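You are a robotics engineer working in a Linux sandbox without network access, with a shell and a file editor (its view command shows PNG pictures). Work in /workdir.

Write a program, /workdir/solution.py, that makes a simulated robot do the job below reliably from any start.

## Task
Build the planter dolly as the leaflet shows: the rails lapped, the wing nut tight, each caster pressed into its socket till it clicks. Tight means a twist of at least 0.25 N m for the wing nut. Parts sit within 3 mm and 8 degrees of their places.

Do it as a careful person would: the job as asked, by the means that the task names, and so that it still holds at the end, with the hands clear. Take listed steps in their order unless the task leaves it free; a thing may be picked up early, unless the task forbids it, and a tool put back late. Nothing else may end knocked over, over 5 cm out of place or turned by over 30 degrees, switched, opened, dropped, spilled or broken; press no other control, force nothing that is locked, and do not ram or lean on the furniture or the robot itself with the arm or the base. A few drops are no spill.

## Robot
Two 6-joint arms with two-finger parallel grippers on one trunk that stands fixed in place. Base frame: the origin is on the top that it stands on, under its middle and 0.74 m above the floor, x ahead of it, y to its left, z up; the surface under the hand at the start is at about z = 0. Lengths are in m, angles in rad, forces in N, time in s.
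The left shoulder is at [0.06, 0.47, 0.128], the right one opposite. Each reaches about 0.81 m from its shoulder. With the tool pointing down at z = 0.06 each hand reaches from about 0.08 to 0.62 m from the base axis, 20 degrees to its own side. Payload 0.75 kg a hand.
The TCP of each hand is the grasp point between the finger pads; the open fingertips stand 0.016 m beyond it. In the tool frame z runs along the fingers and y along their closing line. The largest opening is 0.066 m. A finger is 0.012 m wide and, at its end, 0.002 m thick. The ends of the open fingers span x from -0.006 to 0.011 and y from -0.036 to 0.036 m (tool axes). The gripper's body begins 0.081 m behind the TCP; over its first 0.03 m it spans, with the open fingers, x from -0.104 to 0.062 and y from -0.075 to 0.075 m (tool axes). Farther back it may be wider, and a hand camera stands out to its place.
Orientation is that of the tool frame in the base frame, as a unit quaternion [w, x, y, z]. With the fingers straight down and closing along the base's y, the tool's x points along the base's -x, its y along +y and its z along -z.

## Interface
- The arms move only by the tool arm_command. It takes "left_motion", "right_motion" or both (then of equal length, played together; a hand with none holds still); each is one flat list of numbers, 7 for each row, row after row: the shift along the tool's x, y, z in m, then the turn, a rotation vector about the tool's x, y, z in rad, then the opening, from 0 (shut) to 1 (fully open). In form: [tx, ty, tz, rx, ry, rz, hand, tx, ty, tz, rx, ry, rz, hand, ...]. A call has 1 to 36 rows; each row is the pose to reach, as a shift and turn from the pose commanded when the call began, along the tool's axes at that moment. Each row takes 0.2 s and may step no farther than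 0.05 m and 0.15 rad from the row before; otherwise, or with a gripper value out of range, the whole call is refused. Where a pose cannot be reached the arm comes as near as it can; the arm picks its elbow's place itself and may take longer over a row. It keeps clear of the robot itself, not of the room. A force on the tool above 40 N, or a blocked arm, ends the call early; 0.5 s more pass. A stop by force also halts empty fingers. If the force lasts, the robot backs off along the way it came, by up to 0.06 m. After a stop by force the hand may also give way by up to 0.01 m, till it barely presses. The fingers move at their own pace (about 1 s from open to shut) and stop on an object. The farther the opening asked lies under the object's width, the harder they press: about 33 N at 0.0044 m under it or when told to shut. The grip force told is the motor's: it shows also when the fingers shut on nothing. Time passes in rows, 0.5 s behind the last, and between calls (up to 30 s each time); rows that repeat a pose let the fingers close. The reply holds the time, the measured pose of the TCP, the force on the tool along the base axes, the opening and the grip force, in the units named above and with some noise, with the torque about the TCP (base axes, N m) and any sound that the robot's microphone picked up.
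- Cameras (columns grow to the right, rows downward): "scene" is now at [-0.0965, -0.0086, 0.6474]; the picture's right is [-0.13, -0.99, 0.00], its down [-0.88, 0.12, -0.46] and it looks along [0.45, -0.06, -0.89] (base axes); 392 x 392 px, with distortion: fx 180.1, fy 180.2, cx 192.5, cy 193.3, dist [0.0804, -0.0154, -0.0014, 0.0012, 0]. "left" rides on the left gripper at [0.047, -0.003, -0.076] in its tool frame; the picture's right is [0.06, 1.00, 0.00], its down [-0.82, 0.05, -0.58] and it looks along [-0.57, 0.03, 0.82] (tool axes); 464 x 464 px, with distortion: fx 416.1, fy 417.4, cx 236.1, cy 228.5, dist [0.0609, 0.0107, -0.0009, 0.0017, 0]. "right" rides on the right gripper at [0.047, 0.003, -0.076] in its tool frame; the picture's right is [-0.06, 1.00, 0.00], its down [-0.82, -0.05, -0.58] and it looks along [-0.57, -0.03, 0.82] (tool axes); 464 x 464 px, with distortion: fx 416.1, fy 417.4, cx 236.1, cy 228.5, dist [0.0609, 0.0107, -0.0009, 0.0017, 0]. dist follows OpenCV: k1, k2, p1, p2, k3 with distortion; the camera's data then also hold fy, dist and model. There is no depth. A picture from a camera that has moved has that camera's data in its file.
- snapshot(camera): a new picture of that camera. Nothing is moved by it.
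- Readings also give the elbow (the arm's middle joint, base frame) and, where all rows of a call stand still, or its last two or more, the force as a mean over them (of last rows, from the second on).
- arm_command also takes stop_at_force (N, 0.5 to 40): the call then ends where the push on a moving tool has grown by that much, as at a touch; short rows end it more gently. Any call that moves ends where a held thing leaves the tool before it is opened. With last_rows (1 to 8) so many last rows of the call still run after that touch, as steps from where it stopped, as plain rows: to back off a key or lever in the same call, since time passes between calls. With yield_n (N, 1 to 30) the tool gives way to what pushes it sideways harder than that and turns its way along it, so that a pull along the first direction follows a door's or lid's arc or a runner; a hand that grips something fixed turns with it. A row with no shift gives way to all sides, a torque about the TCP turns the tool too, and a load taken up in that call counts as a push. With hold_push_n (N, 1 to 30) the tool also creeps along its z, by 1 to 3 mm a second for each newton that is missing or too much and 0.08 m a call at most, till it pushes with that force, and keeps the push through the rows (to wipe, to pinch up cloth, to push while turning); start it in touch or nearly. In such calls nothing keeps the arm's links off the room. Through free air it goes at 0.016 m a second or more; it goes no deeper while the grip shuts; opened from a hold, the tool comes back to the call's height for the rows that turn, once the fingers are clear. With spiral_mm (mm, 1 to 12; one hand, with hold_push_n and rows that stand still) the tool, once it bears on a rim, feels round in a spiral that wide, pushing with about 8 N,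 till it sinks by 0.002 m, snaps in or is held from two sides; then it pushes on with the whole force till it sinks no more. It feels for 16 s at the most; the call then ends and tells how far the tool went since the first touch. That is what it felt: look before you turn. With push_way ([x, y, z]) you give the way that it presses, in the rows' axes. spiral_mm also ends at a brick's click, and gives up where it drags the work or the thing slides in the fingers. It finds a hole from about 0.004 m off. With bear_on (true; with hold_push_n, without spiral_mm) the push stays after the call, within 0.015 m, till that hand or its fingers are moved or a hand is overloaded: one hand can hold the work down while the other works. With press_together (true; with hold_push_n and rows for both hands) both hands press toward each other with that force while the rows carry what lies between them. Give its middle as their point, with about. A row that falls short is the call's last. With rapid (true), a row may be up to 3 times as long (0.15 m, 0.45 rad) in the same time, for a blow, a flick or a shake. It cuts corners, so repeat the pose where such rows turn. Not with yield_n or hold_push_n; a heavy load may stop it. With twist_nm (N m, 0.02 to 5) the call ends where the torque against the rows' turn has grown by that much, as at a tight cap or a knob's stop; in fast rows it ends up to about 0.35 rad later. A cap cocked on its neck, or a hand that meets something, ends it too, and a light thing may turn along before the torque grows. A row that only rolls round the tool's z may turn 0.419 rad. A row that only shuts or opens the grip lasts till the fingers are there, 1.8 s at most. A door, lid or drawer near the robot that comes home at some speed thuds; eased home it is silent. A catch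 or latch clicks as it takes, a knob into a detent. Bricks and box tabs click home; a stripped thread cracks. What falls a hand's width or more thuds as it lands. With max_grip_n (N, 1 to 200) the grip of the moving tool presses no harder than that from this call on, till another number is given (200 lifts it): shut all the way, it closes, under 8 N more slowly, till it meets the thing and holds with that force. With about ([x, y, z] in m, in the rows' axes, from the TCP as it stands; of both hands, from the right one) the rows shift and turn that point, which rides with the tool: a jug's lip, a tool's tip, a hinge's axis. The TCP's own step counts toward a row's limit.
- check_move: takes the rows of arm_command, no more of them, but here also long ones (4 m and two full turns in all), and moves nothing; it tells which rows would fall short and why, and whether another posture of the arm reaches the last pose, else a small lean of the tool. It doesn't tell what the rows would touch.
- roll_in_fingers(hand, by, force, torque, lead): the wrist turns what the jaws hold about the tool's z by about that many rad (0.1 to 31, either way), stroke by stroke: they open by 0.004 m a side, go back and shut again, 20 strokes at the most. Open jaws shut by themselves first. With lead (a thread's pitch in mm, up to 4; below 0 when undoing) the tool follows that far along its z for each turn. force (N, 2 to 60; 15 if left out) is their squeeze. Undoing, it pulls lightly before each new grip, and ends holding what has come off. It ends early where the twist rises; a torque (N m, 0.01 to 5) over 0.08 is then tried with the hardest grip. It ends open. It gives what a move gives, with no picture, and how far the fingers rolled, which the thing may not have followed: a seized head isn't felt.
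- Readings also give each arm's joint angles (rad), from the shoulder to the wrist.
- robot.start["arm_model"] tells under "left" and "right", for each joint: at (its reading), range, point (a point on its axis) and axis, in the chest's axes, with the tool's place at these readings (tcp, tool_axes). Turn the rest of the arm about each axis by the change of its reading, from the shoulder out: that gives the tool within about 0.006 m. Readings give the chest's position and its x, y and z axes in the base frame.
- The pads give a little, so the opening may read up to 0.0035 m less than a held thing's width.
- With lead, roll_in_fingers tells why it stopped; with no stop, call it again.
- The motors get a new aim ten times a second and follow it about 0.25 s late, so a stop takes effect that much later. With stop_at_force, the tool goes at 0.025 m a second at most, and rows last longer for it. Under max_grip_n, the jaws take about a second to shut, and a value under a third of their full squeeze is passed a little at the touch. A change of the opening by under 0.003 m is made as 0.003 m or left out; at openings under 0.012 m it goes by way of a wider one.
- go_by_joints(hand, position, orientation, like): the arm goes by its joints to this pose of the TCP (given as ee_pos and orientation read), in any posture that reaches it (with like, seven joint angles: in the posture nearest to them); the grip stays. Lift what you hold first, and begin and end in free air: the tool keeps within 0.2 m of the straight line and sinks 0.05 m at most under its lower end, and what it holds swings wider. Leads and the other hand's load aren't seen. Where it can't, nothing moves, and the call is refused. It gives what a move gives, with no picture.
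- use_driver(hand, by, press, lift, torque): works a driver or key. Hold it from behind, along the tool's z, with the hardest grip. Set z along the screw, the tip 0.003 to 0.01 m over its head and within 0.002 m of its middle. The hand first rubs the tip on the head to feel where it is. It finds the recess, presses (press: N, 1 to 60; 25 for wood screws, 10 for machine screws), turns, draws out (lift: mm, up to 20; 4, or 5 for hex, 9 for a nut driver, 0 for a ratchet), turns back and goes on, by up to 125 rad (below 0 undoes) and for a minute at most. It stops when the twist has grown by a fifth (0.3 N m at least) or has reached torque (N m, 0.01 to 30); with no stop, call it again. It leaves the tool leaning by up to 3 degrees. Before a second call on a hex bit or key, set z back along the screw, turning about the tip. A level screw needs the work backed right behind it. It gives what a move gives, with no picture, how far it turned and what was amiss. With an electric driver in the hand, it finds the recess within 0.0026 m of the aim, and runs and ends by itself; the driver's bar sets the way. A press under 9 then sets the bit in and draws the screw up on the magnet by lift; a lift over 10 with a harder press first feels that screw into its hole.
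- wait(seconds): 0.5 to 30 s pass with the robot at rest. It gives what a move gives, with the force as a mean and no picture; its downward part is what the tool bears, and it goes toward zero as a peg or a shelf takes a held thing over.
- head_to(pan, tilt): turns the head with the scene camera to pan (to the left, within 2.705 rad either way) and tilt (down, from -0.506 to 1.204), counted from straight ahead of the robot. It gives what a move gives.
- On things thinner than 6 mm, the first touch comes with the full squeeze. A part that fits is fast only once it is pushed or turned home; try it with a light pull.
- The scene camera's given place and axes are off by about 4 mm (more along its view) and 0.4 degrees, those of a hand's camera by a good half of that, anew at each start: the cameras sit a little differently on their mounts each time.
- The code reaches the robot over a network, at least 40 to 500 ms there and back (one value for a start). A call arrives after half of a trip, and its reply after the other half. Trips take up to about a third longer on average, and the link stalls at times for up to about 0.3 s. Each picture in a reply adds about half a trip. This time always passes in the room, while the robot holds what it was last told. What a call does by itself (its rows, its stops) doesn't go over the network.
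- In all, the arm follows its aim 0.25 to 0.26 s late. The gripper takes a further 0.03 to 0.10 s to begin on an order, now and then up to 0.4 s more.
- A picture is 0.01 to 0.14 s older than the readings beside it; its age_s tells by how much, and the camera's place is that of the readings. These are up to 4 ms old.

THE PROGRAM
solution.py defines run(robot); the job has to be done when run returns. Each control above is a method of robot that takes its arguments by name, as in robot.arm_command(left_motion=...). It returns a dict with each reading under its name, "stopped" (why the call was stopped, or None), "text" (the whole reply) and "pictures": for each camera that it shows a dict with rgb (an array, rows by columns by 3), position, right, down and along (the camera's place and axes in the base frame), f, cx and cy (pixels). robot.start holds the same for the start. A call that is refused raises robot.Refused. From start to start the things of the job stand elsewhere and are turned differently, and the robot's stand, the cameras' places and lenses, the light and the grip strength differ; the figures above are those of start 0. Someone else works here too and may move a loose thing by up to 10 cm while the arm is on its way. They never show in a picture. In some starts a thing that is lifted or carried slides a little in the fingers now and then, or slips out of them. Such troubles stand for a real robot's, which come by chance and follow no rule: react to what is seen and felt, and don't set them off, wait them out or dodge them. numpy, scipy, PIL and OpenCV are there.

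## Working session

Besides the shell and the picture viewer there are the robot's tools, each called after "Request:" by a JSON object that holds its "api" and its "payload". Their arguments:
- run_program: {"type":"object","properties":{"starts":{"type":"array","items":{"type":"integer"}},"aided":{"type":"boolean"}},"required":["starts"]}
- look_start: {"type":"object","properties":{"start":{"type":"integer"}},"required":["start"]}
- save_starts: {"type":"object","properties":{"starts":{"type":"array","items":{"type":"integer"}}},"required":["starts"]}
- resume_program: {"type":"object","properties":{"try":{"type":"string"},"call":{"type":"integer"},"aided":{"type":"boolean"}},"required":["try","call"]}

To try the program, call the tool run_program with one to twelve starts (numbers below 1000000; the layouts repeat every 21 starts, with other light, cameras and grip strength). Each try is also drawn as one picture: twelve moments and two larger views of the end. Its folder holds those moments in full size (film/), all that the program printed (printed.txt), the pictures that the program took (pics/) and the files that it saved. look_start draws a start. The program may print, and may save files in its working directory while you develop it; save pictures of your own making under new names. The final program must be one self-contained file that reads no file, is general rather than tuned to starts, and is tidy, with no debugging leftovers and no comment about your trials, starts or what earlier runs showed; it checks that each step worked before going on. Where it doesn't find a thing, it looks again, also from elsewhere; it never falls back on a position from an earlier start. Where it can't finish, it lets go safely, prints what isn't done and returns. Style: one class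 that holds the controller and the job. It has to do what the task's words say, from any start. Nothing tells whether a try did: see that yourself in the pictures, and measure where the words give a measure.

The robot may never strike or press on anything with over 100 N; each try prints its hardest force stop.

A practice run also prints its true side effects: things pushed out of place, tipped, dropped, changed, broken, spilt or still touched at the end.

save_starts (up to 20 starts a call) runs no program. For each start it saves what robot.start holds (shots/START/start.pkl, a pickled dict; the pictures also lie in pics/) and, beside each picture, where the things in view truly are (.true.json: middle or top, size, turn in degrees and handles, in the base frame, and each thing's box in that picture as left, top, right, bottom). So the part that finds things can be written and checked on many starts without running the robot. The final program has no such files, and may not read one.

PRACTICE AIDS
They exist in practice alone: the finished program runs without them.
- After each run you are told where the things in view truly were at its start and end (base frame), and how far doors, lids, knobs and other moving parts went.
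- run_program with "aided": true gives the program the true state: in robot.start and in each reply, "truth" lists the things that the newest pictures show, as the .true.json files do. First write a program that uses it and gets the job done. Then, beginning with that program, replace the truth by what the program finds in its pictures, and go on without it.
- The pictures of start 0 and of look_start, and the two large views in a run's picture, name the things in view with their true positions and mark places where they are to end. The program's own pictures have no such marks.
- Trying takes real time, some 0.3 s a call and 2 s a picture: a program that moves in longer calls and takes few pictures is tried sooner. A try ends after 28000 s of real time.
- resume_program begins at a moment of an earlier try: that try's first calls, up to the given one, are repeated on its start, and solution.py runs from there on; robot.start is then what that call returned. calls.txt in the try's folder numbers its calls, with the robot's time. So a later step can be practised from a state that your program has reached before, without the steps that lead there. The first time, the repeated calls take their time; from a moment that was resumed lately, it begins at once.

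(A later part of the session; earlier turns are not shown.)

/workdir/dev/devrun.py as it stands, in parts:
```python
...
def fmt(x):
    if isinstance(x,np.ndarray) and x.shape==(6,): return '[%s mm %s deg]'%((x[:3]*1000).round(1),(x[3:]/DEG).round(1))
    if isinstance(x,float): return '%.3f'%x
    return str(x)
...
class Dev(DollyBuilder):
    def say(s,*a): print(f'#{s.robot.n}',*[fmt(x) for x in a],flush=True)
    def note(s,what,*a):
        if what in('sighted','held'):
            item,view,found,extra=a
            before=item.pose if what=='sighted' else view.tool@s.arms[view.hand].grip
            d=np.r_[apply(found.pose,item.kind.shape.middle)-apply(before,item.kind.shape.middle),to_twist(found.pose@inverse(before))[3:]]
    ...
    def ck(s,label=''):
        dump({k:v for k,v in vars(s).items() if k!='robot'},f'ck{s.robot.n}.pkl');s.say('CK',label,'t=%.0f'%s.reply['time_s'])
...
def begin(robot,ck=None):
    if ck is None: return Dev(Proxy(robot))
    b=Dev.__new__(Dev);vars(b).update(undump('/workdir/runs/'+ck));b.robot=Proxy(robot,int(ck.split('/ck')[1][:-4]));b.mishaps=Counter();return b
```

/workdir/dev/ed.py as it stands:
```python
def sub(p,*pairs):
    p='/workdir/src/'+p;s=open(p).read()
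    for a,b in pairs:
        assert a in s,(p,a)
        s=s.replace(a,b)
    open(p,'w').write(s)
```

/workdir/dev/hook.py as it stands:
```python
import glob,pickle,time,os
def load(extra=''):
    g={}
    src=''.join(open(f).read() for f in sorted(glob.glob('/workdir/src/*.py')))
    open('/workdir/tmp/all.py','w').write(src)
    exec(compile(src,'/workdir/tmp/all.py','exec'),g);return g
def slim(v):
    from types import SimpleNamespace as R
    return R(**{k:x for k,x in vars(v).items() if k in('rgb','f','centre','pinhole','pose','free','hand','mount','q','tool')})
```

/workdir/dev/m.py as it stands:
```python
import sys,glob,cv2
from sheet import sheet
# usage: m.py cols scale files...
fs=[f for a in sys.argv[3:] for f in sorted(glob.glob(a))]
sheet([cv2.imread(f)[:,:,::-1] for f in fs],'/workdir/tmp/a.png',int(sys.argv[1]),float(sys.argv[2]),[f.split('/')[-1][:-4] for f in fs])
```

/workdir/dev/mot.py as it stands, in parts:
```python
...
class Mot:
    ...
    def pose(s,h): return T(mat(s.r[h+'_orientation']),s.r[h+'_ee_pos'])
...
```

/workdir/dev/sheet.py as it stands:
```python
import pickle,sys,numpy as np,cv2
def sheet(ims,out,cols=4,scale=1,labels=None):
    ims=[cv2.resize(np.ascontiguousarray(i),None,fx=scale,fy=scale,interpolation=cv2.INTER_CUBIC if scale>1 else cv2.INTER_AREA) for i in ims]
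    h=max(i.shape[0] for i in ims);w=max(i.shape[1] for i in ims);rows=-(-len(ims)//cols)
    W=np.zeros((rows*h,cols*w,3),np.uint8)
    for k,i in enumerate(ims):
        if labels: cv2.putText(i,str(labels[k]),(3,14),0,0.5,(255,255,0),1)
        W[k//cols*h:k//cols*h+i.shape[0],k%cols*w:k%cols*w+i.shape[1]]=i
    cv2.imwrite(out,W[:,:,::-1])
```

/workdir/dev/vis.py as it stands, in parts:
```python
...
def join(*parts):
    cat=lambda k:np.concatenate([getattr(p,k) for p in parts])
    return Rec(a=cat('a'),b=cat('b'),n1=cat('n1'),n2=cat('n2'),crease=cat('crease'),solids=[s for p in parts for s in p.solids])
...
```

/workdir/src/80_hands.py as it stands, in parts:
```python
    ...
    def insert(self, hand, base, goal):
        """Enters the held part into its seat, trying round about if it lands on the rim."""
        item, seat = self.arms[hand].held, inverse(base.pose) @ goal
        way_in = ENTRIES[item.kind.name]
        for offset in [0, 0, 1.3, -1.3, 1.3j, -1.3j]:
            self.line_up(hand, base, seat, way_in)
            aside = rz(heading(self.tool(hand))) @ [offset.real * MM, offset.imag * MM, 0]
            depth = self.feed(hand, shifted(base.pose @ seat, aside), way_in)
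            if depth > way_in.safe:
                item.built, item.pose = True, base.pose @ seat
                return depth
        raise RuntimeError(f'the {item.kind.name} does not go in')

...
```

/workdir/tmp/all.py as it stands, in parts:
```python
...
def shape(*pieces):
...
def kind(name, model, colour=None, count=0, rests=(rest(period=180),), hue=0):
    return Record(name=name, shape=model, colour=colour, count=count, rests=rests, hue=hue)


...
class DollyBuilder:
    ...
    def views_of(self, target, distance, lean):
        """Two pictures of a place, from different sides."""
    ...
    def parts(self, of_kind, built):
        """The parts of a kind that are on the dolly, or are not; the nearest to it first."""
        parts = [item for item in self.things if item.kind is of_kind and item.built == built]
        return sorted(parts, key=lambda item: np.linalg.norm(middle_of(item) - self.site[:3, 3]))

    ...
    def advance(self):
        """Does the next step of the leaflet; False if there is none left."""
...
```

```bash
cd /workdir; python3 - <<'E'
import sys;sys.path.insert(0,'dev')
from ed import sub
sub('../dev/devrun.py',("    def say(s,*a): print(f'#{s.robot.n}',*[fmt(x) for x in a],flush=True)","""    def say(s,*a):
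        line=' '.join([f'#{s.robot.n}',*[fmt(x) for x in a]]);open('detail.txt','a').write(line+'\\n')
        if a[0] not in s.quiet: print(line,flush=True)
    quiet=('settle','feed','sighted','held','shut','down','stroke')"""))
sub('80_hands.py',("            if depth > way_in.safe:","            self.note('insert', item.kind.name, offset, depth * 1000)\n            if depth > way_in.safe:"))
E
cat > solution.py <<'E'
import sys; sys.path.insert(0,'/workdir/dev')
from devrun import *
def run(robot):
    b=begin(robot,'030_start0/ck458.pkl')
    for k in range(5):
        b.advance();b.ck()
    b.quiet=();v=b.views_of(b.parts(CASTER,True)[0].pose[:3,3],0.2,45*DEG)
    for k,x in enumerate(v): cv2.imwrite(f'side{k}.jpg',x.rgb[:,:,::-1])
    b.advance();b.ck()
E
```

```text
(no output)
```

Request:
{"api": "resume_program", "payload": {"try": "runs/030_start0", "call": 458, "aided": true}}

```text
start 0: the program ran to its end; ended at 1013 s after 182 calls; force stops 3, the hardest at 49 N; side effects: none; picture: runs/032_start0/film.png
truly, at the start (base frame, m): bolt rail middle [0.341, -0.106, 0.02], turned 89.0 degrees; cross rail middle [0.108, 0.145, 0.013], turned -89.0 degrees; caster socket middle [0.491, 0.0, 0.016], turned -178.0 degrees; caster socket middle [0.212, 0.246, 0.016], turned 173.0 degrees; caster socket middle [0.377, 0.341, 0.016], turned -5.0 degrees; caster socket middle [0.29, 0.005, 0.016], turned -105.0 degrees; wing nut middle [0.145, -0.063, 0.009], turned 42.0 degrees; stem caster middle [0.445, -0.238, 0.013], turned 138.0 degrees; stem caster middle [0.255, -0.09, 0.013], turned -168.0 degrees; stem caster middle [0.402, -0.243, 0.013], turned -20.0 degrees; stem caster middle [0.401, -0.59, 0.013], turned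 159.0 degrees; socket block middle [0.28, 0.125, 0.013], turned -90.0 degrees; caster block middle [0.337, -0.4, 0.018], turned -67.0 degrees; caster block middle [0.215, -0.415, 0.018], turned -90.0 degrees; leaflet middle [0.648, -0.276, 0.133], turned -85.0 degrees
truly, at the end (base frame, m): bolt rail middle [0.224, -0.099, 0.02], turned 107.0 degrees; cross rail middle [0.225, -0.099, 0.013], turned -163.0 degrees; caster socket middle [0.188, 0.021, 0.023], turned 140.0 degrees; caster socket middle [0.105, -0.135, 0.023], turned 117.0 degrees; caster socket middle [0.26, -0.218, 0.023], turned -136.0 degrees; caster socket middle [0.344, -0.062, 0.023], turned -118.0 degrees; wing nut middle [0.224, -0.099, 0.038], turned -60.0 degrees; stem caster middle [0.406, 0.155, 0.013], turned 150.0 degrees; stem caster middle [0.268, -0.211, 0.054], turned 46.0 degrees; stem caster middle [0.401, -0.59, 0.013], turned 159.0 degrees; caster block middle [0.337, -0.4, 0.018], turned -67.0 degrees; caster block middle [0.215, -0.415, 0.018], turned -90.0 degrees; socket block middle [0.28, 0.125, 0.013], turned -90.0 degrees; leaflet middle [0.648, -0.276, 0.133], turned -85.0 degrees
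#502 insert socket 0 18.722
#504 CK  t=816
#515 press 8 [ 0.18 -0.87  0.69] [-1.5  5.  15.2] False None
#516 press 8 [ 0.38 -2.26  0.76] [-0.7  1.3 10.5] False None
#517 CK  t=832
#555 insert socket 0 20.073
#557 CK  t=899
#569 press 8 [-0.22 -0.02  0.67] [ 2.1  4.  15.9] False None
#570 press 8 [-0.66 -0.55  0.61] [ 0.7 -1.6 11.4] False None
#571 CK  t=915
#617 insert caster 0 25.336
#619 CK  t=981
#626 settle [-0.27 -0.57 -2.11]
#627 settle [-0.15 -0.35 -0.73]
#628 feed [0.33 1.17 9.5 ] [-3.  -2.8  1.3]
#629 feed [ 0.13 -0.57  5.25] [-1.6 -2.5  0.5]
#630 feed [-0.13  0.19  3.22] [-1.8 -2.5  2. ]
#631 feed [-0.57  0.42  1.18] [-0.6 -2.5  4.8]
#632 feed [-0.21  0.92  0.91] [-3.4 -4.5  8.5]
#634 press 10 [-1.35 -0.72  0.83] [ 3.6  4.  17.4] False None
#635 press 15 [-1.34 -0.79 -0.18] [ 2.7  1.6 21.1] False None
#636 press 20 [-1.44 -0.79 -0.28] [ 6.9  7.5 36.6] False None
#637 press 25 [-0.62 -1.48  0.28] [0.5 0.2 1.1] False stopped in row 2 (right hand): the force on the tool passed its limit at 43 N (the readings are from after the stop); the commanded pose is now the measured one
#638 press 28 [-0.48 -0.97  0.26] [ 0.2 -0.3  4.2] False stopped in row 8 (right hand): the force on the tool passed its limit at 48 N (the readings are from after the stop); the commanded pose is now the measured one
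#639 press 30 [-0.53 -1.03  0.28] [0.4 0.2 5.4] False stopped in row 8 (right hand): the force on the tool passed its limit at 49 N (the readings are from after the stop); the commanded pose is now the measured one
#640 CK  t=1013
```

```bash
cd /workdir; grep -n -i -E "click|sound|heard|micro" runs/032_start0/replies.txt | head; awk '$1>="#572" && $1<="#619"' runs/032_start0/detail.txt | grep -v settle | cut -c1-130; python3 dev/m.py 4 0.36 'runs/032_start0/v6*.jpg' ; python3 - <<'E'
import cv2,numpy as np
a=cv2.imread('/workdir/tmp/a.png');s=[cv2.resize(cv2.imread(f'/workdir/runs/032_start0/side{k}.jpg'),(a.shape[0],)*2) for k in (0,1)];cv2.imwrite('/workdir/tmp/a.png',np.hstack([a[:,:670]]+s))
E
```

```text
3611:heard: snap
#573 sighted caster score 0.34/0.22 seen 261 0.981 [[-0.3  0.1 -0.1] mm [0.  0.  0.6] deg]
#581 shut right [[ 0.5  0.5 -0.8] mm [ 0.6  0.3 -0.1] deg] 44.800
#583 held caster score 0.32/0.26 seen 426 [[ 0.2 -0.7 -0.1] mm [-0.7  1.6 -0.1] deg]
#586 down right [[0.1 0.6 0.1] mm [-0.4  0.3 -0.1] deg]
#590 sighted caster score 0.42/0.34 seen 194 0.956 [[-0.1  1.3  0. ] mm [ 0.   0.  -0.3] deg]
#597 shut right [[ 0.4 -0.1 -0.6] mm [-0.1 -0.  -0. ] deg] 44.800
#599 held caster score 0.38/0.29 seen 216 [[-1.2 -0.6  1.4] mm [-0.7 -2.1 -0.2] deg]
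#599 sighted socket score 0.66/0.62 seen 54 0.980 [[-0.2  0.9  0. ] mm [0. 0. 0.] deg]
#608 feed [-0.44  0.38  0.23] [-0.5 -1.4  0.7]
#609 feed [-0.35 -0.74 -2.96] [-1.3 -4.9  0.8]
#610 feed [-0.69 -0.91 -6.6 ] [0.2 0.2 2.2]
#611 feed [-0.31  0.89 -9.75] [0.1 1.8 1.6]
#612 feed [ -0.9    0.55 -13.88] [0.1 1.7 2.5]
#613 feed [ -1.14  -0.34 -18.12] [1.2 1.6 1.8]
#614 feed [ -1.02   0.25 -21.46] [-0.3  0.2  2.1]
#615 feed [ -0.93   0.03 -24.52] [0.7 0.2 2.7]
#616 feed [ -0.67  -0.2  -25.34] [-0.1  2.4  5.6]
#617 insert caster 0 25.336
#619 CK  t=981Traceback (most recent call last):
  File "/workdir/dev/m.py", line 5, in <module>
    sheet([cv2.imread(f)[:,:,::-1] for f in fs],'/workdir/tmp/a.png',int(sys.argv[1]),float(sys.argv[2]),[f.split('/')[-1][:-4] for f in fs])
    ~~~~~^^^^^^^^^^^^^^^^^^^^^^^^^^^^^^^^^^^^^^^^^^^^^^^^^^^^^^^^^^^^^^^^^^^^^^^^^^^^^^^^^^^^^^^^^^^^^^^^^^^^^^^^^^^^^^^^^^^^^^^^^^^^^^^^^^^^
  File "/workdir/dev/sheet.py", line 4, in sheet
    h=max(i.shape[0] for i in ims);w=max(i.shape[1] for i in ims);rows=-(-len(ims)//cols)
ValueError: max() iterable argument is empty
```

View /workdir/tmp/a.png

```text
read_image /workdir/tmp/a.png failed: ret.returncode=1, ret.stderr=b'convert: the picture is 4382x1856 pixels; each side may be at most 4096\n'
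```

```bash
cd /workdir; wc -l src/*.py; cat src/10_geometry.py src/20_shapes.py src/22_kinds.py
```

```text
  157 src/10_geometry.py
  138 src/20_shapes.py
   77 src/22_kinds.py
  153 src/30_vision.py
   87 src/32_specks.py
  149 src/34_search.py
   20 src/40_helpers.py
   92 src/42_grasps.py
  189 src/50_motion.py
  193 src/60_look.py
  133 src/70_plan.py
  174 src/80_hands.py
   66 src/85_nut.py
  147 src/90_job.py
 1775 total
"""Builds the planter dolly: laps the rails, tightens the wing nut, sets the sockets, presses in the casters.

The hand cameras survey the table. Specks of the table top that show in several pictures calibrate both
arms, and shape models fitted to the pictures' edges give the parts' poses. Every grasp is planned against
a height map of what was seen, and every step is checked by sight and feel before the next one begins.
"""
import itertools
import math
from collections import Counter
from contextlib import suppress
from types import SimpleNamespace as Record

import cv2
import numpy as np
from scipy.spatial import ConvexHull
from scipy.spatial.transform import Rotation

MM = 0.001
DEG = math.pi / 180
UP = np.array([0.0, 0.0, 1.0])


# ---------------------------------------------------------------- rigid motions

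def rx(angle):
    c, s = math.cos(angle), math.sin(angle)
    return np.array([[1, 0, 0], [0, c, -s], [0, s, c]])


def ry(angle):
    c, s = math.cos(angle), math.sin(angle)
    return np.array([[c, 0, s], [0, 1, 0], [-s, 0, c]])


def rz(angle):
    c, s = math.cos(angle), math.sin(angle)
    return np.array([[c, -s, 0], [s, c, 0], [0, 0, 1]])


def frame(turn=np.eye(3), place=(0, 0, 0)):
    pose = np.eye(4)
    pose[:3, :3], pose[:3, 3] = turn, place
    return pose


def inverse(pose):
    return frame(pose[:3, :3].T, -pose[:3, :3].T @ pose[:3, 3])


def shifted(pose, by):
    return frame(pose[:3, :3], pose[:3, 3] + by)


def apply(pose, points):
    return np.asarray(points) @ pose[:3, :3].T + pose[:3, 3]


def from_twist(twist):
    return frame(cv2.Rodrigues(np.array(twist[3:], float))[0], twist[:3])


def to_twist(pose):
    return np.r_[pose[:3, 3], Rotation.from_matrix(pose[:3, :3]).as_rotvec()]


def unit(vectors):
    return vectors / np.maximum(np.linalg.norm(vectors, axis=-1, keepdims=True), 1e-12)


def wrap(angle, period=2 * math.pi):
    return (angle + period / 2) % period - period / 2


def heading(pose):
    return math.atan2(pose[1, 0], pose[0, 0])


def apart(a, b):
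    """Distance and angle between two poses."""
    cosine = (np.trace(a[:3, :3].T @ b[:3, :3]) - 1) / 2
    return np.linalg.norm(a[:3, 3] - b[:3, 3]), math.acos(np.clip(cosine, -1, 1))


# ---------------------------------------------------------------- the arms

HANDS = ('left', 'right')
SIDE = {'left': 1, 'right': -1}
SHOULDER = {hand: np.array([0.06, 0.47 * SIDE[hand], 0.128]) for hand in HANDS}
READING_SIGN = {'left': np.array([-1, 1, 1, -1, 1, -1]), 'right': np.ones(6)}
UPPER_ARM, FOREARM, WRIST_TO_TCP = np.array([0.05955, 0, 0.3]), 0.3, 0.1997
JOINT_LOW = np.array([-2.6, -1.6, 0.5, -2.0, 0.3, -2.95])
JOINT_HIGH = np.array([2.6, 1.17, 2.85, 2.0, 2.12, 2.95])
JOINT_PLAY = np.array([2.8, 17, 4.2, 2.2, 2.4, 2.2]) / 1000
JOINT_STIFFNESS = np.array([200, 200, 200, 60, 60, 60])
TOOL_DOWN = np.diag([-1.0, 1.0, -1.0])


def arm_chain(hand, q):
    """The tool's pose, and a point on and the direction of each joint's axis."""
    base = rz(q[0])
    upper = base @ ry(q[1])
    fore = upper @ ry(q[2])
    rolled = fore @ rz(q[3])
    tool = rolled @ ry(q[4]) @ rz(q[5])
    elbow = SHOULDER[hand] + upper @ UPPER_ARM
    wrist = elbow + fore[:, 2] * FOREARM
    points = np.array([SHOULDER[hand], SHOULDER[hand], elbow, wrist, wrist, wrist])
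    axes = np.array([UP, base[:, 1], base[:, 1], fore[:, 2], rolled[:, 1], tool[:, 2]])
    return frame(tool, wrist + tool[:, 2] * WRIST_TO_TCP), points, axes


def forward(hand, q):
    return arm_chain(hand, q)[0]


def backward(hand, pose):
    """The elbow-up joint angles that give this tool pose; None if it is out of reach."""
    x, y, z = pose[:3, 3] - pose[:3, 2] * WRIST_TO_TCP - SHOULDER[hand]
    out, upper, kink = math.hypot(x, y), math.hypot(*UPPER_ARM), math.atan2(UPPER_ARM[0], UPPER_ARM[2])
    cosine = (out * out + z * z - upper * upper - FOREARM ** 2) / (2 * upper * FOREARM)
    if abs(cosine) >= 1:
        return None
    bend = math.acos(cosine)
    pan = math.atan2(y, x)
    lift = math.atan2(out, z) - math.atan2(FOREARM * math.sin(bend), upper + FOREARM * cosine) - kink
    wrist = (rz(pan) @ ry(lift + bend + kink)).T @ pose[:3, :3]
    return np.array([pan, lift, bend + kink, math.atan2(wrist[1, 2], wrist[0, 2]),
                     math.acos(np.clip(wrist[2, 2], -1, 1)), math.atan2(wrist[2, 1], -wrist[2, 0])])


def nearby_joints(hand, q, pose):
    """The joint angles that give a pose very near to that of q."""
    tool, points, axes = arm_chain(hand, q)
    slope = np.c_[np.cross(axes, tool[:3, 3] - points), axes].T
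    miss = np.r_[pose[:3, 3] - tool[:3, 3], to_twist(pose @ inverse(tool))[3:]]
    return q + np.linalg.lstsq(slope, miss, rcond=1e-3)[0]


def sag(hand, q):
    """How far each soft joint's command has to lie beyond its angle to carry the arm's weight."""
    tool, points, axes = arm_chain(hand, q)
    tool_lever = np.cross(axes, tool[:3, 3] - points)[:, 2]
    wrist_lever = np.cross(axes, points[4] - points)[:, 2]
    return tool_lever * [0, 0.02, 0.012, 0.037, 0.015, 0] + wrist_lever * [0, 0.018, 0.008, 0, 0, 0]


def bearing(hand, q, force):
    """How far the joints' commands have to lead for a blocked tool to press straight down with this force."""
    tool, points, axes = arm_chain(hand, q)
    lever = np.cross(axes, tool[:3, 3] - points)[:, 2]
    return -force * lever / JOINT_STIFFNESS - JOINT_PLAY * np.tanh(lever / 0.05)


def opening_for(width):
    return float(np.interp(width / MM, [0, 10, 20, 32.8, 50, 66], [0, 0.15, 0.3, 0.5, 0.75, 1]))


# ---------------------------------------------------------------- shapes (drawn in mm, kept in m)

def solid(corners):
    corners = np.asarray(corners, float) * MM
    middle = (corners.max(0) + corners.min(0)) / 2
    hull = ConvexHull(corners)
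    return Record(corners=corners[hull.vertices], faces=corners[hull.simplices], middle=middle,
                  planes=np.unique(np.round(hull.equations, 6), axis=0),
                  radius=np.linalg.norm(corners - middle, axis=1).max())


def skin(solids, spacing):
    """Points spread over the faces of convex solids."""
    points = []
    for face in np.concatenate([s.faces for s in solids]):
        n = math.ceil(np.linalg.norm(face - np.roll(face, 1, 0), axis=1).max() / spacing)
        shares = [(i, j, n - i - j) for i in range(n + 1) for j in range(n + 1 - i)]
        points.append(np.array(shares) @ face / n)
    points = np.concatenate([s.corners for s in solids] + points)
    return points[np.unique(np.round(points / spacing * 1.5), axis=0, return_index=True)[1]]


def lathe(profile, at=(0, 0, 0), axes=(0, 1, 2), sides=32, creases=True, cuts=()):
    """A turned piece. profile: (radius, height) up its outside; cuts: where a new convex part begins."""
    def point(radius, height, angle):
        return np.array([radius * math.cos(angle), radius * math.sin(angle), height])[list(axes)]

    step = 2 * math.pi / sides
    slopes = np.diff(np.array(profile, float), axis=0)
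    normals = unit(np.c_[slopes[:, 1], -slopes[:, 0]])
    edges = []
    for angle, (k, corner) in itertools.product(np.arange(sides) * step, enumerate(profile[:-1])):
        start = point(*corner, angle) + at
        if k > 0 and corner[0] > 0:
            edges.append((start, point(*corner, angle + step) + at, point(*normals[k - 1], angle + step / 2),
                          point(*normals[k], angle + step / 2), creases and normals[k - 1] @ normals[k] < 0.9))
        if normals[k][0] > 0.1:
            edges.append((start, point(*profile[k + 1], angle) + at, point(*normals[k], angle - step / 2),
                          point(*normals[k], angle + step / 2), False))
    return edges, [[point(*corner, n * step) + at for corner in profile[i:j] for n in range(sides)]
                   for i, j in itertools.pairwise([0, *cuts, len(profile)])]


def prism(outline, y0, y1, convex_parts=None):
    """An outline of (x, z) corners, anticlockwise, pulled from y0 to y1."""
    sides = np.roll(outline, -1, 0) - np.array(outline, float)
    normals = unit(np.c_[sides[:, 1], np.zeros(len(sides)), -sides[:, 0]])
    edges = []
    for k, ((x, z), (dx, dz)) in enumerate(zip(outline, sides)):
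        edges += [((x, y0, z), (x + dx, y0, z + dz), normals[k], (0, -1, 0), True),
                  ((x, y1, z), (x + dx, y1, z + dz), normals[k], (0, 1, 0), True),
                  ((x, y0, z), (x, y1, z), normals[k - 1], normals[k], normals[k - 1] @ normals[k] < 0.5)]
    return edges, [[(x, y, z) for x, z in part for y in (y0, y1)] for part in convex_parts or [outline]]


def rim(centre, radius, normal=(0, 0, 1)):
    """A circle drawn on a face: the mouth of a hole or the edge of a hub."""
    across = np.array([1.0, 0, 0]), np.cross(normal, [1.0, 0, 0])
    points = [centre + radius * (math.cos(a) * across[0] + math.sin(a) * across[1])
              for a in np.linspace(0, 2 * math.pi, 25)]
    return [(a, b, normal, normal, True) for a, b in itertools.pairwise(points)], []


def box(x0, x1, z0, z1):
    return [(x0, z0), (x1, z0), (x1, z1), (x0, z1)]


def shape(*pieces):
    edges = [edge for piece in pieces for edge in piece[0]]
    start, end, left, right, crease = (np.array(column, float) for column in zip(*edges))
    solids = [solid(corners) for piece in pieces for corners in piece[1]]
    corners = np.concatenate([s.corners for s in solids])
    middle = (corners.max(0) + corners.min(0)) / 2
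    return Record(start=start * MM, end=end * MM, left=left, right=right, crease=crease, solids=solids,
                  corners=corners, middle=middle, radius=np.linalg.norm(corners - middle, axis=1).max(),
                  skin=skin(solids, 7 * MM))


def rail(with_bolt):
    notch = [(-150, 0), (150, 0), (150, 26), (23.1, 26), (23.1, 13), (-23.1, 13), (-23.1, 26), (-150, 26)]
    ends = [box(-150, -23.1, 0, 26), box(23.1, 150, 0, 26)]
    holes = [rim((x, 0, 26), 7.75) for x in (-125, 125)]
    if with_bolt:
        bolt = lathe([(4, 13), (4, 38.8), (2.8, 40), (0, 40)], sides=20, creases=False)
        return prism(notch, -22.5, 22.5, ends + [box(-150, 150, 0, 13)]), bolt, *holes
    flipped = [(x, 26 - z) for x, z in notch[::-1]]
    return prism(flipped, -22.5, 22.5, ends + [box(-150, 150, 13, 26)]), rim((0, 0, 26), 4.35), *holes


def crosswise(piece):
    edges, solids = piece
    turn = rz(90 * DEG).T
    return [(*(np.array(edge[:4]) @ turn), edge[4]) for edge in edges], [np.array(corners) @ turn for corners in solids]


def socket_shape():
    body = lathe([(0, 0), (6.4, 0), (7.4, 1), (7.4, 19), (12, 19), (12, 31), (0, 31)], cuts=(4,))
    return shape(body, rim((0, 0, 31), 5.7))


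def nut_shape():
    wing = [(7, 3.1), (14.1, 5.9), (20.2, 14.7), (20.5, 17), (18.7, 21.5), (16.2, 22.9), (11.2, 21.7), (7, 13.7)]
    return shape(lathe([(0, 0), (8.7, 0), (8.7, 12.6), (0, 12.6)]), prism(wing, -1.75, 1.75),
                 prism([(-x, z) for x, z in wing[::-1]], -1.75, 1.75),
                 rim((0, 0, 12.6), 4), rim((0, 0, 0), 4.8, (0, 0, -1)))


def caster_shape():
    """The origin is under the collar, the stem points down, and the wheel's axle runs along y."""
    stem = [(0, -25.4), (3.3, -25.4), (3.3, 0), (8.55, 0), (8.55, 4.05), (13, 4.05), (13, 9.45), (0, 9.45)]
    fork = [(-11.8, 9.45), (13.9, 9.45)] + [(12.5 + 6.5 * math.cos(a * DEG), 35.5 + 6.5 * math.sin(a * DEG))
                                            for a in (-10, 25, 60, 95, 130, 155)]
    tyre = [(0, -9.6), (20, -9.6), (23, -6.6), (23, 6.6), (20, 9.6), (0, 9.6)]
    return shape(lathe(stem, sides=24, cuts=(3, 5)), prism(fork, 10.8, 12.3), prism(fork, -12.3, -10.8),
                 lathe(tyre, (12.5, 0, 35.5), (1, 2, 0), creases=False),
                 *[rim((12.5, 9.6 * side, 35.5), 15.35, (0, side, 0)) for side in (-1, 1)])


def block_shape(length, width, height, holes, radius):
    return shape(prism(box(-length / 2, length / 2, 0, height), -width / 2, width / 2),
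                 *[rim((x, 0, height), radius) for x in holes])


def finger_solid(side, width):
    """One finger in the tool frame, with the jaws this far apart."""
    sections = [(16, -0.5, 10, 0, 2), (-36, -24, 27, 4, 25), (-48, -25, 26, 5, 28), (-70, -19, 21, 6, 28)]
    return solid([(x, side * (y + width / MM / 2), z) for z, x0, x1, y0, y1 in sections
                  for x in (x0, x1) for y in (y0, y1)])


def gripper_body():
    """Slide, camera, motor, bracket and wrist in the tool frame, each with some room to spare."""
    bracket = [(-108, -86), (-127, -119), (-78, -146), (-50, -110)]
    parts = [(box(-26, 26, -103, -66), 82), (box(36, 70, -98, -66), 16), (box(-48, 18, -141, -91), 36),
             (bracket, 32), (box(-46, 46, -240, -129), 46)]
    return [solid([(x, y, z) for x, z in outline for y in (-half, half)]) for outline, half in parts]


# ---------------------------------------------------------------- the things on the table

def rest(tip=0, height=0, period=360):
    """A way to lie on a level top: tipped about x, raised, and looking the same again after a turn of period."""
    return Record(pose=frame(rx(tip * DEG), (0, 0, height * MM)), period=period * DEG)


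def kind(name, model, colour=None, count=0, rests=(rest(period=180),), hue=0):
    return Record(name=name, shape=model, colour=colour, count=count, rests=rests, hue=hue)


TABLE, GREY, WOOD, ORANGE = range(4)
RAIL_TOP, HOLE_SPAN, BOLT_TOP = 26 * MM, 125 * MM, 40 * MM
SOCKET_NECK, SOCKET_HEIGHT, STEM_LENGTH = 19 * MM, 31 * MM, 25.4 * MM

BOLT_RAIL = kind('bolt rail', shape(*rail(with_bolt=True)), WOOD, 1, hue=1)
CROSS_RAIL = kind('cross rail', shape(*rail(with_bolt=False)), WOOD, 1, hue=-1)
FRAME = kind('lapped rails', shape(*rail(with_bolt=True), *map(crosswise, rail(with_bolt=False))), WOOD, 1)
SOCKET_BLOCK = kind('socket block', block_shape(199, 44, 26, (-75, -25, 25, 75), 7.75), WOOD, 1)
CASTER_BLOCK = kind('caster block', block_shape(141, 70, 36, (-49, 49), 4.3), WOOD, 2)
SOCKET = kind('socket', socket_shape(), ORANGE, 4, (rest(period=0), rest(90, 12), rest(180, 31, 0)))
NUT = kind('wing nut', nut_shape(), GREY, 1, (rest(90, 8.7), rest(period=180), rest(180, 22.9, 180)))
CASTER = kind('caster', caster_shape(), GREY, 4, (rest(90, 12.8), rest(-90, 12.8)))
LEAFLET = kind('leaflet', shape(prism([(0, 0), (193, 0), (165, 265), (150, 265)], -210, 210)), GREY, 1, (rest(),))
KINDS = LEAFLET, BOLT_RAIL, CROSS_RAIL, CASTER_BLOCK, SOCKET_BLOCK, SOCKET, CASTER, NUT
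MAST = kind('camera mast', shape(lathe([(0, 0), (65, 0), (65, 30), (40, 30), (40, 700), (0, 700)], sides=12, cuts=(3,))))
ARM_BASE = kind('arm base', shape(lathe([(0, 0), (114, 0), (114, 25), (75, 25), (75, 170), (0, 170)], sides=12, cuts=(3,))))
UNSEEN = kind('unseen things', shape(prism([(-200, 0), (850, 0), (850, 350), (620, 350), (500, 100), (-200, 100)], -900, 900,
                                           [box(-200, 850, 0, 100), [(500, 100), (850, 100), (850, 350), (620, 350)]])))


def thing(of_kind, pose):
    """built: it is on the dolly and moves with it; done: it is home and fast."""
    return Record(kind=of_kind, pose=pose, built=False, done=False)


def middle_of(item):
    return apply(item.pose, item.kind.shape.middle)


# ---------------------------------------------------------------- height maps

MAP_ORIGIN, MAP_CELL, MAP_SIZE = np.array([-0.2, -0.9]), 2 * MM, (525, 900)


def cell_of(points):
    cells = np.rint((points[..., :2] - MAP_ORIGIN) / MAP_CELL).astype(int)
    return cells[..., 0].clip(0, MAP_SIZE[0] - 1), cells[..., 1].clip(0, MAP_SIZE[1] - 1)


def height_map(things):
    """The height of the highest thing over each cell of the table."""
    heights = np.zeros(MAP_SIZE, np.float32)
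    for item in things:
        for part in item.kind.shape.solids:
            corners = apply(item.pose, part.corners)
            (x0, x1), (y0, y1) = cell_of(np.array([corners.min(0), corners.max(0)]))
            places = np.dstack(np.mgrid[x0:x1 + 1, y0:y1 + 1]) * MAP_CELL + MAP_ORIGIN
            normals = part.planes[:, :3] @ item.pose[:3, :3].T
            room = normals @ item.pose[:3, 3] - part.planes[:, 3] + 0.7 * MM * np.hypot(*normals[:, :2].T)
            level = (room - places @ normals[:, :2].T) / np.where(np.abs(normals[:, 2]) < 1e-6, 1e-6, normals[:, 2])
            roofs = normals[:, 2] > -1e-6
            top, bottom = level[..., roofs].min(2), level[..., ~roofs].max(2)
            patch = heights[x0:x1 + 1, y0:y1 + 1]
            np.maximum(patch, np.where(top > bottom, top, 0), out=patch)
    return heights


def widened(heights, margin):
    return cv2.dilate(heights, disc(round(margin / MAP_CELL)))


def headroom(heights, points):
    """How far the lowest of these points stays over what is under it."""
    return (points[..., 2] - heights[cell_of(points)]).min(-1)
```

```bash
cd /workdir; cat src/40_helpers.py src/42_grasps.py src/50_motion.py
```

```text
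# ---------------------------------------------------------------- the gripper's room

GRIPPER_BODY = gripper_body()
BODY_POINTS = skin(GRIPPER_BODY, 20 * MM)
SHUT_FINGER_POINTS = skin([finger_solid(1, 0)], 6 * MM)
BALL = solid(40 * unit(np.array([d for d in itertools.product((-1, 0, 1), repeat=3) if any(d)], float)) * 1.4)


def gripper_points(width):
    finger = SHUT_FINGER_POINTS + [0, width / 2, 0]
    return np.r_[finger, finger * [1, -1, 1], BODY_POINTS]


def row_count(hand, start, end, stride):
    """How many rows a move between two sets of joint angles takes."""
    poses = [forward(hand, q) for q in np.linspace(start, end, 7)]
    distance, angle = np.max([apart(a, b) for a, b in itertools.pairwise(poses)], axis=0) * 6
    return max(1, math.ceil(max(distance / stride, angle / 0.135)))


# ---------------------------------------------------------------- grasps

FINGERTIP = 16 * MM
ACROSS_X, ACROSS_Y, ACROSS_Z = rz(-90 * DEG), np.eye(3), rx(90 * DEG)


def pinches(point, across, width, angles, reaches, pad=4, cost=0.0):
    """Tool poses in a part's frame that pinch it at a point (mm), closing along the y axis of the turn across.

    angles: how far the tool leans, about that axis, from pointing down that turn's z; reaches: how far the
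    fingertips go past the point; pad: where the point lies along the tool's x.
    """
    grasps = []
    for angle, flip, reach in itertools.product(angles, (0, math.pi), reaches):
        turn = across @ ry(angle * DEG) @ TOOL_DOWN @ rz(flip)
        spot = np.array([pad * MM, 0, FINGERTIP - reach * MM])
        grasps.append(Record(pose=frame(turn, np.array(point) * MM - turn @ spot), spot=spot, width=width * MM,
                             cost=cost + 0.1 * (max(reaches) - reach)))
    return grasps


def rail_grasps(places):
    """Across the rail; a grasp costs more the farther off the middle it is, or if the camera faces away from it."""
    grasps = []
    for x, side in itertools.product(places, (1, -1)):
        for grasp in pinches((side * x, 0, 13), ACROSS_Y, 45, range(-30, 31, 10), (9,), cost=x / 50):
            grasp.cost += 3.0 * (side * grasp.pose[0, 0] < 0)
            grasps.append(grasp)
    return grasps


def both_ways(*angles):
    return [sign * angle for angle in angles for sign in (1, -1)]


TIPPED = [0, *both_ways(20, 35, 40, 45, 50, 55, 60, 75, 90, 105, 120, 135, 160)]
STEEP = both_ways(70, 90, 110)
GRASPS = {
    BOLT_RAIL.name: rail_grasps((34, 50, 70)),
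    CROSS_RAIL.name: rail_grasps((42, 55, 75)),
    SOCKET.name: pinches((0, 0, 26), ACROSS_X, 24, range(-180, 180, 10), (4.5,)),
    NUT.name: pinches((0, 0, 16.3), ACROSS_X, 41, TIPPED, (5, 3.5))
    + pinches((0, 0, 6.3), ACROSS_Z, 12.6, (0, 180), (3,), pad=4.75, cost=2),
    CASTER.name: pinches((12.5, 0, 35.5), ACROSS_X, 46, TIPPED, (5.5,))
    + pinches((12.5, 0, 35.5), ry(30 * DEG) @ ACROSS_X, 46, STEEP, (5.5,), cost=1)
    + pinches((12.5, 0, 35.5), ry(60 * DEG) @ ACROSS_X, 46, STEEP, (5.5,), cost=1.5)
    + pinches((0, 0, -9), ACROSS_X, 6.6, both_ways(90), (4.5,), pad=4.75, cost=3),
}
NUT_TURNING = pinches((0, 0, 10.5), ACROSS_Y, 17.4, (0,), (4,), pad=0.5)


def pokes(point, width):
    """Tool poses that set the fingertips, this far apart, down on a point of a part."""
    return [grasp for k in range(6) for grasp in pinches(point, rz(k * 30 * DEG), width, (0,), (0,))]


PRESSES = {CROSS_RAIL.name: [g for x in (-18, 18) for g in pinches((x, 0, 26), ACROSS_X, 0, (0,), (0,))],
           SOCKET.name: pokes((0, 0, 31), 14), CASTER.name: pokes((12.5, 0, 58.5), 0)}


def entry(tip, travel, safe):
    """How a part goes in (mm): its leading point's z, that point's way from mouth to seat, and how far it
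    must be in before the hand may let go."""
    return Record(tip=np.array([0, 0, tip * MM]), travel=travel * MM, safe=safe * MM)


ENTRIES = {CROSS_RAIL.name: entry(13, 27, 5), NUT.name: entry(0, 14, 3), SOCKET.name: entry(0, 19, 5),
           CASTER.name: entry(-25.4, 25.4, 8)}


def spun(pose, count=24):
    """A pose turned in even steps about its own z."""
    return [pose @ frame(rz(k * 2 * math.pi / count)) for k in range(count)]


def same_looking(item):
    """The poses in which a part would look as it does now."""
    return spun(item.pose) if item.kind is SOCKET else [item.pose]


def strain(q):
    """How awkward a posture is: it grows near the joints' limits."""
    return 2 * np.exp(-np.minimum(q - JOINT_LOW, JOINT_HIGH - q) / 0.15).sum()


JAW_GAP, BACK_OFF, HOVER, GRIP_TOLERANCE = 7 * MM, 55 * MM, 45 * MM, 5 * MM
SITE_MARGIN, LAYOVER_COST, SETBACKS = 12 * MM, 3.0, 14
LAPPED = frame(rz(90 * DEG))
RAILS = BOLT_RAIL, CROSS_RAIL
NUT_PITCH, NUT_SWING, NUT_TWIST, STROKE_END = 1.25 * MM, 56 * MM, 0.4, 2.6


class DollyBuilder:
    """The robot's controller, its picture of the table, and the job."""

    def __init__(self, robot):
        self.robot = robot
        self.arms = {hand: Record(play=np.zeros(6), opening=1.0, correction=np.zeros(18), base=np.eye(4),
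                                  held=None, grasp=None, grip=None) for hand in HANDS}
        self.read(robot.start)
        for hand, arm in self.arms.items():
            arm.mount = inverse(forward(hand, arm.q)) @ undistorted(robot.start['pictures'][hand]).pose
        self.robot_parts = [thing(MAST, np.eye(4))]
        self.robot_parts += [thing(ARM_BASE, frame(place=SHOULDER[hand] * [1, 1, 0])) for hand in HANDS]
        self.things = [thing(UNSEEN, np.eye(4))]
        self.area = self.site = None
        self.mishaps = Counter()

    # ------------------------------------------------------------ moving

    def read(self, reply):
        self.reply = reply
        for hand, arm in self.arms.items():
            q = np.delete(reply[f'{hand}_joint angles'], 2) * READING_SIGN[hand]
            arm.q = nearby_joints(hand, q, frame(forward(hand, q)[:3, :3], reply[f'{hand}_ee_pos']))
            arm.width = reply[f'{hand}_width']
        return reply

    def tool(self, hand, q=None):
        """The tool's true pose, now or at these joint readings."""
        arm = self.arms[hand]
        return arm.base @ forward(hand, (arm.q if q is None else q) + arm.correction[:6])

    def joints(self, hand, pose, spare=0.0):
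        """The joint readings at which the tool truly has this pose; None if that is out of range."""
        arm = self.arms[hand]
        q = backward(hand, inverse(arm.base) @ pose)
        if q is None:
            return None
        q -= arm.correction[:6]
        return q if (q > JOINT_LOW + spare).all() and (q < JOINT_HIGH - spare).all() else None

    def send(self, hand, poses, **options):
        """Plays rows that are given as poses in the frame of the commanded tool."""
        arm = self.arms[hand]
        rows = [float(value) for pose in poses for value in (*to_twist(pose), arm.opening)]
        self.read(self.robot.arm_command(**{f'{hand}_motion': rows}, **options))
        if arm.held and abs(arm.width - arm.grasp.width) > GRIP_TOLERANCE:
            lost, arm.held = arm.held, None
            raise RuntimeError(f'the {lost.kind.name} slipped out of the fingers')

    def follow(self, hand, path, stride=0.035, slack=1.0, **options):
        """Moves through joint waypoints, leading each joint by its sag and its friction. False if it was stopped."""
        arm = self.arms[hand]
        q, command = arm.q, arm.q + sag(hand, arm.q) + arm.play
        origin, steps, play = command, [], arm.play
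        for goal in path:
            ahead = np.where(np.abs(goal - q) > 0.001, JOINT_PLAY * np.sign(goal - q), play if steps else 0)
            ahead = play + (ahead - play) * slack
            start, end = q + sag(hand, q) + ahead, goal + sag(hand, goal) + ahead
            if np.abs(start - command).max() > 0.004:
                steps.append((start, q))
            count = row_count(hand, start, end, stride)
            steps += [(start + (end - start) * k / count, q + (goal - q) * k / count) for k in range(1, count + 1)]
            q, command, play = goal, end, ahead
        for first in range(0, len(steps), 36):
            chunk, into = steps[first:first + 36], inverse(forward(hand, origin))
            before = steps[max(first + len(chunk) - 3, 0)][1] if len(steps) > 3 else arm.q
            self.send(hand, [into @ forward(hand, row) for row, _ in chunk], **options)
            origin = chunk[-1][0]
            if self.reply['stopped']:
                arm.play = np.zeros(6)
                return False
        moved = np.abs(arm.q - before) > 0.0015
        arm.play = np.where(moved & ((arm.q - before) * (q - before) > 0), JOINT_PLAY * np.sign(q - before),
                            np.clip(origin - arm.q - sag(hand, arm.q), -JOINT_PLAY, JOINT_PLAY))
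        return True

    def line(self, hand, start, end, step=0.012):
        """Joint waypoints along a straight line between two tool poses; None if it leaves the arm's range."""
        twist = to_twist(inverse(start) @ end)
        count = math.ceil(max(np.linalg.norm(twist[:3]) / step, np.linalg.norm(twist[3:]) / 0.1, 1))
        path = [self.joints(hand, start @ from_twist(twist * k / count), -0.04) for k in range(1, count + 1)]
        return None if any(q is None for q in path) else path

    def glide(self, hand, pose, **options):
        path = self.line(hand, self.tool(hand), pose)
        if path is None:
            raise RuntimeError(f'the {hand} arm cannot move straight there')
        return self.follow(hand, path, **options)

    def nudge(self, hand, point, target, **options):
        """Brings a point of the tool frame a short way to the target with the wrist held still; returns its miss."""
        q = self.arms[hand].q.copy()
        _, points, axes = arm_chain(hand, q)
        for _ in range(2):
            place = apply(self.tool(hand, q), point)
            q[:3] += np.linalg.solve(np.cross(axes[:3], place - points[:3]).T, target - place)
        self.follow(hand, [q], **options)
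        return apply(self.tool(hand), point) - target

    def settle(self, hand, point, target, tolerance, tries=4):
        """Takes out the miss between a point of the tool frame and the target; returns what is left of it."""
        miss = apply(self.tool(hand), point) - target
        for _ in range(tries):
            if np.linalg.norm(miss * [1, 1, 0.6]) < tolerance:
                break
            miss = self.nudge(hand, point, target, slack=0.85)
            self.note('settle', miss * 1000)
        return np.linalg.norm(miss)

    def bear(self, hand, force, turn=0.0):
        """Presses straight down with the blocked tool, and then turns it about its axis."""
        arm = self.arms[hand]
        rest = arm.q + sag(hand, arm.q)
        start, end = rest + arm.play, rest + bearing(hand, arm.q, force)
        end[5] = start[5]
        steps = [*np.linspace(start, end, math.ceil(np.abs(end - start).max() / 0.01) + 1)[1:]]
        steps += [*np.linspace(end, end + np.eye(6)[5] * turn, math.ceil(turn / 0.3) + 2)[1:]]
        self.send(hand, [inverse(forward(hand, start)) @ forward(hand, row) for row in steps])
        arm.play = np.zeros(6) if self.reply['stopped'] else steps[-1] - arm.q - sag(hand, arm.q)

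    def relax(self, hand):
        """Takes the commands back to where the joints are, so that the tool presses on nothing."""
        self.follow(hand, [self.arms[hand].q])

    def ease(self, hand, height):
        """Raises the command of a blocked tool so that it bears on nothing any more."""
        self.send(hand, [frame(place=self.tool(hand)[2, :3] * height)])

    def set_jaws(self, hand, width):
        self.arms[hand].opening = opening_for(width)
        self.send(hand, [np.eye(4)])

    def terrain(self, without=()):
        return height_map([item for item in self.things + self.robot_parts
                           if not any(item is other for other in [*without, *(a.held for a in self.arms.values())])])

    def moving_points(self, hand):
        """Points on the gripper and on what it holds, in the tool frame."""
        arm = self.arms[hand]
        points = gripper_points(arm.width)
        return np.r_[points, apply(arm.grip, arm.held.kind.shape.skin)] if arm.held else points

    def raised(self, hand, q, level, points):
        """Waypoints that lift the tool till its lowest point is at this level, drawing it in where the reach ends."""
        pose = self.tool(hand, q)
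        rise = level - apply(pose, points)[:, 2].min()
        if rise < 3 * MM:
            return [q]
        inward = unit((SHOULDER[hand] - pose[:3, 3]) * [1, 1, 0])
        for pull in (0, 0.1, 0.25, 0.5, -0.25):
            path = self.line(hand, pose, shifted(pose, rise * (UP + pull * inward)), 0.03)
            if path:
                return [q, *path]
        return None

    def route(self, hand, goal, heights):
        """The lowest way to these joint angles that stays well clear of everything; None if there is none."""
        points, wide = self.moving_points(hand), widened(heights, 14 * MM)
        for level in (0.05, 0.08, 0.12, 0.16, 0.22):
            up, down = (self.raised(hand, q, level, points) for q in (self.arms[hand].q, goal))
            if up and down:
                count = 2 * row_count(hand, up[-1], down[-1], 0.03)
                across = np.linspace(up[-1], down[-1], count + 1)
                if all(headroom(wide, apply(self.tool(hand, q), points)) > 14 * MM for q in across):
                    return up[1:] + down[::-1]
        return None

    def travel(self, hand, goal):
        """Brings the arm to these joint angles through free air, with the other arm out of the way."""
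        for other in HANDS:
            if other != hand and self.tool(other)[1, 3] * SIDE[other] < 0.5:
                self.park(other)
        self.go(hand, goal)

    def go(self, hand, goal):
        heights = self.terrain()
        path = self.route(hand, goal, heights)
        if path is None:
            middle = self.joints(hand, frame(TOOL_DOWN, (0.28, 0.25 * SIDE[hand], 0.22)))
            detour = self.route(hand, middle, heights)
            path = detour and self.follow(hand, detour) and self.route(hand, goal, heights)
        if not path:
            raise RuntimeError(f'no free way for the {hand} arm')
        if not self.follow(hand, path):
            raise RuntimeError(f'the {hand} arm was stopped: {self.reply["stopped"]}')

    def park(self, hand):
        self.go(hand, self.joints(hand, frame(rz(0.6 * SIDE[hand]) @ TOOL_DOWN, (0.28, 0.62 * SIDE[hand], 0.24))))
```

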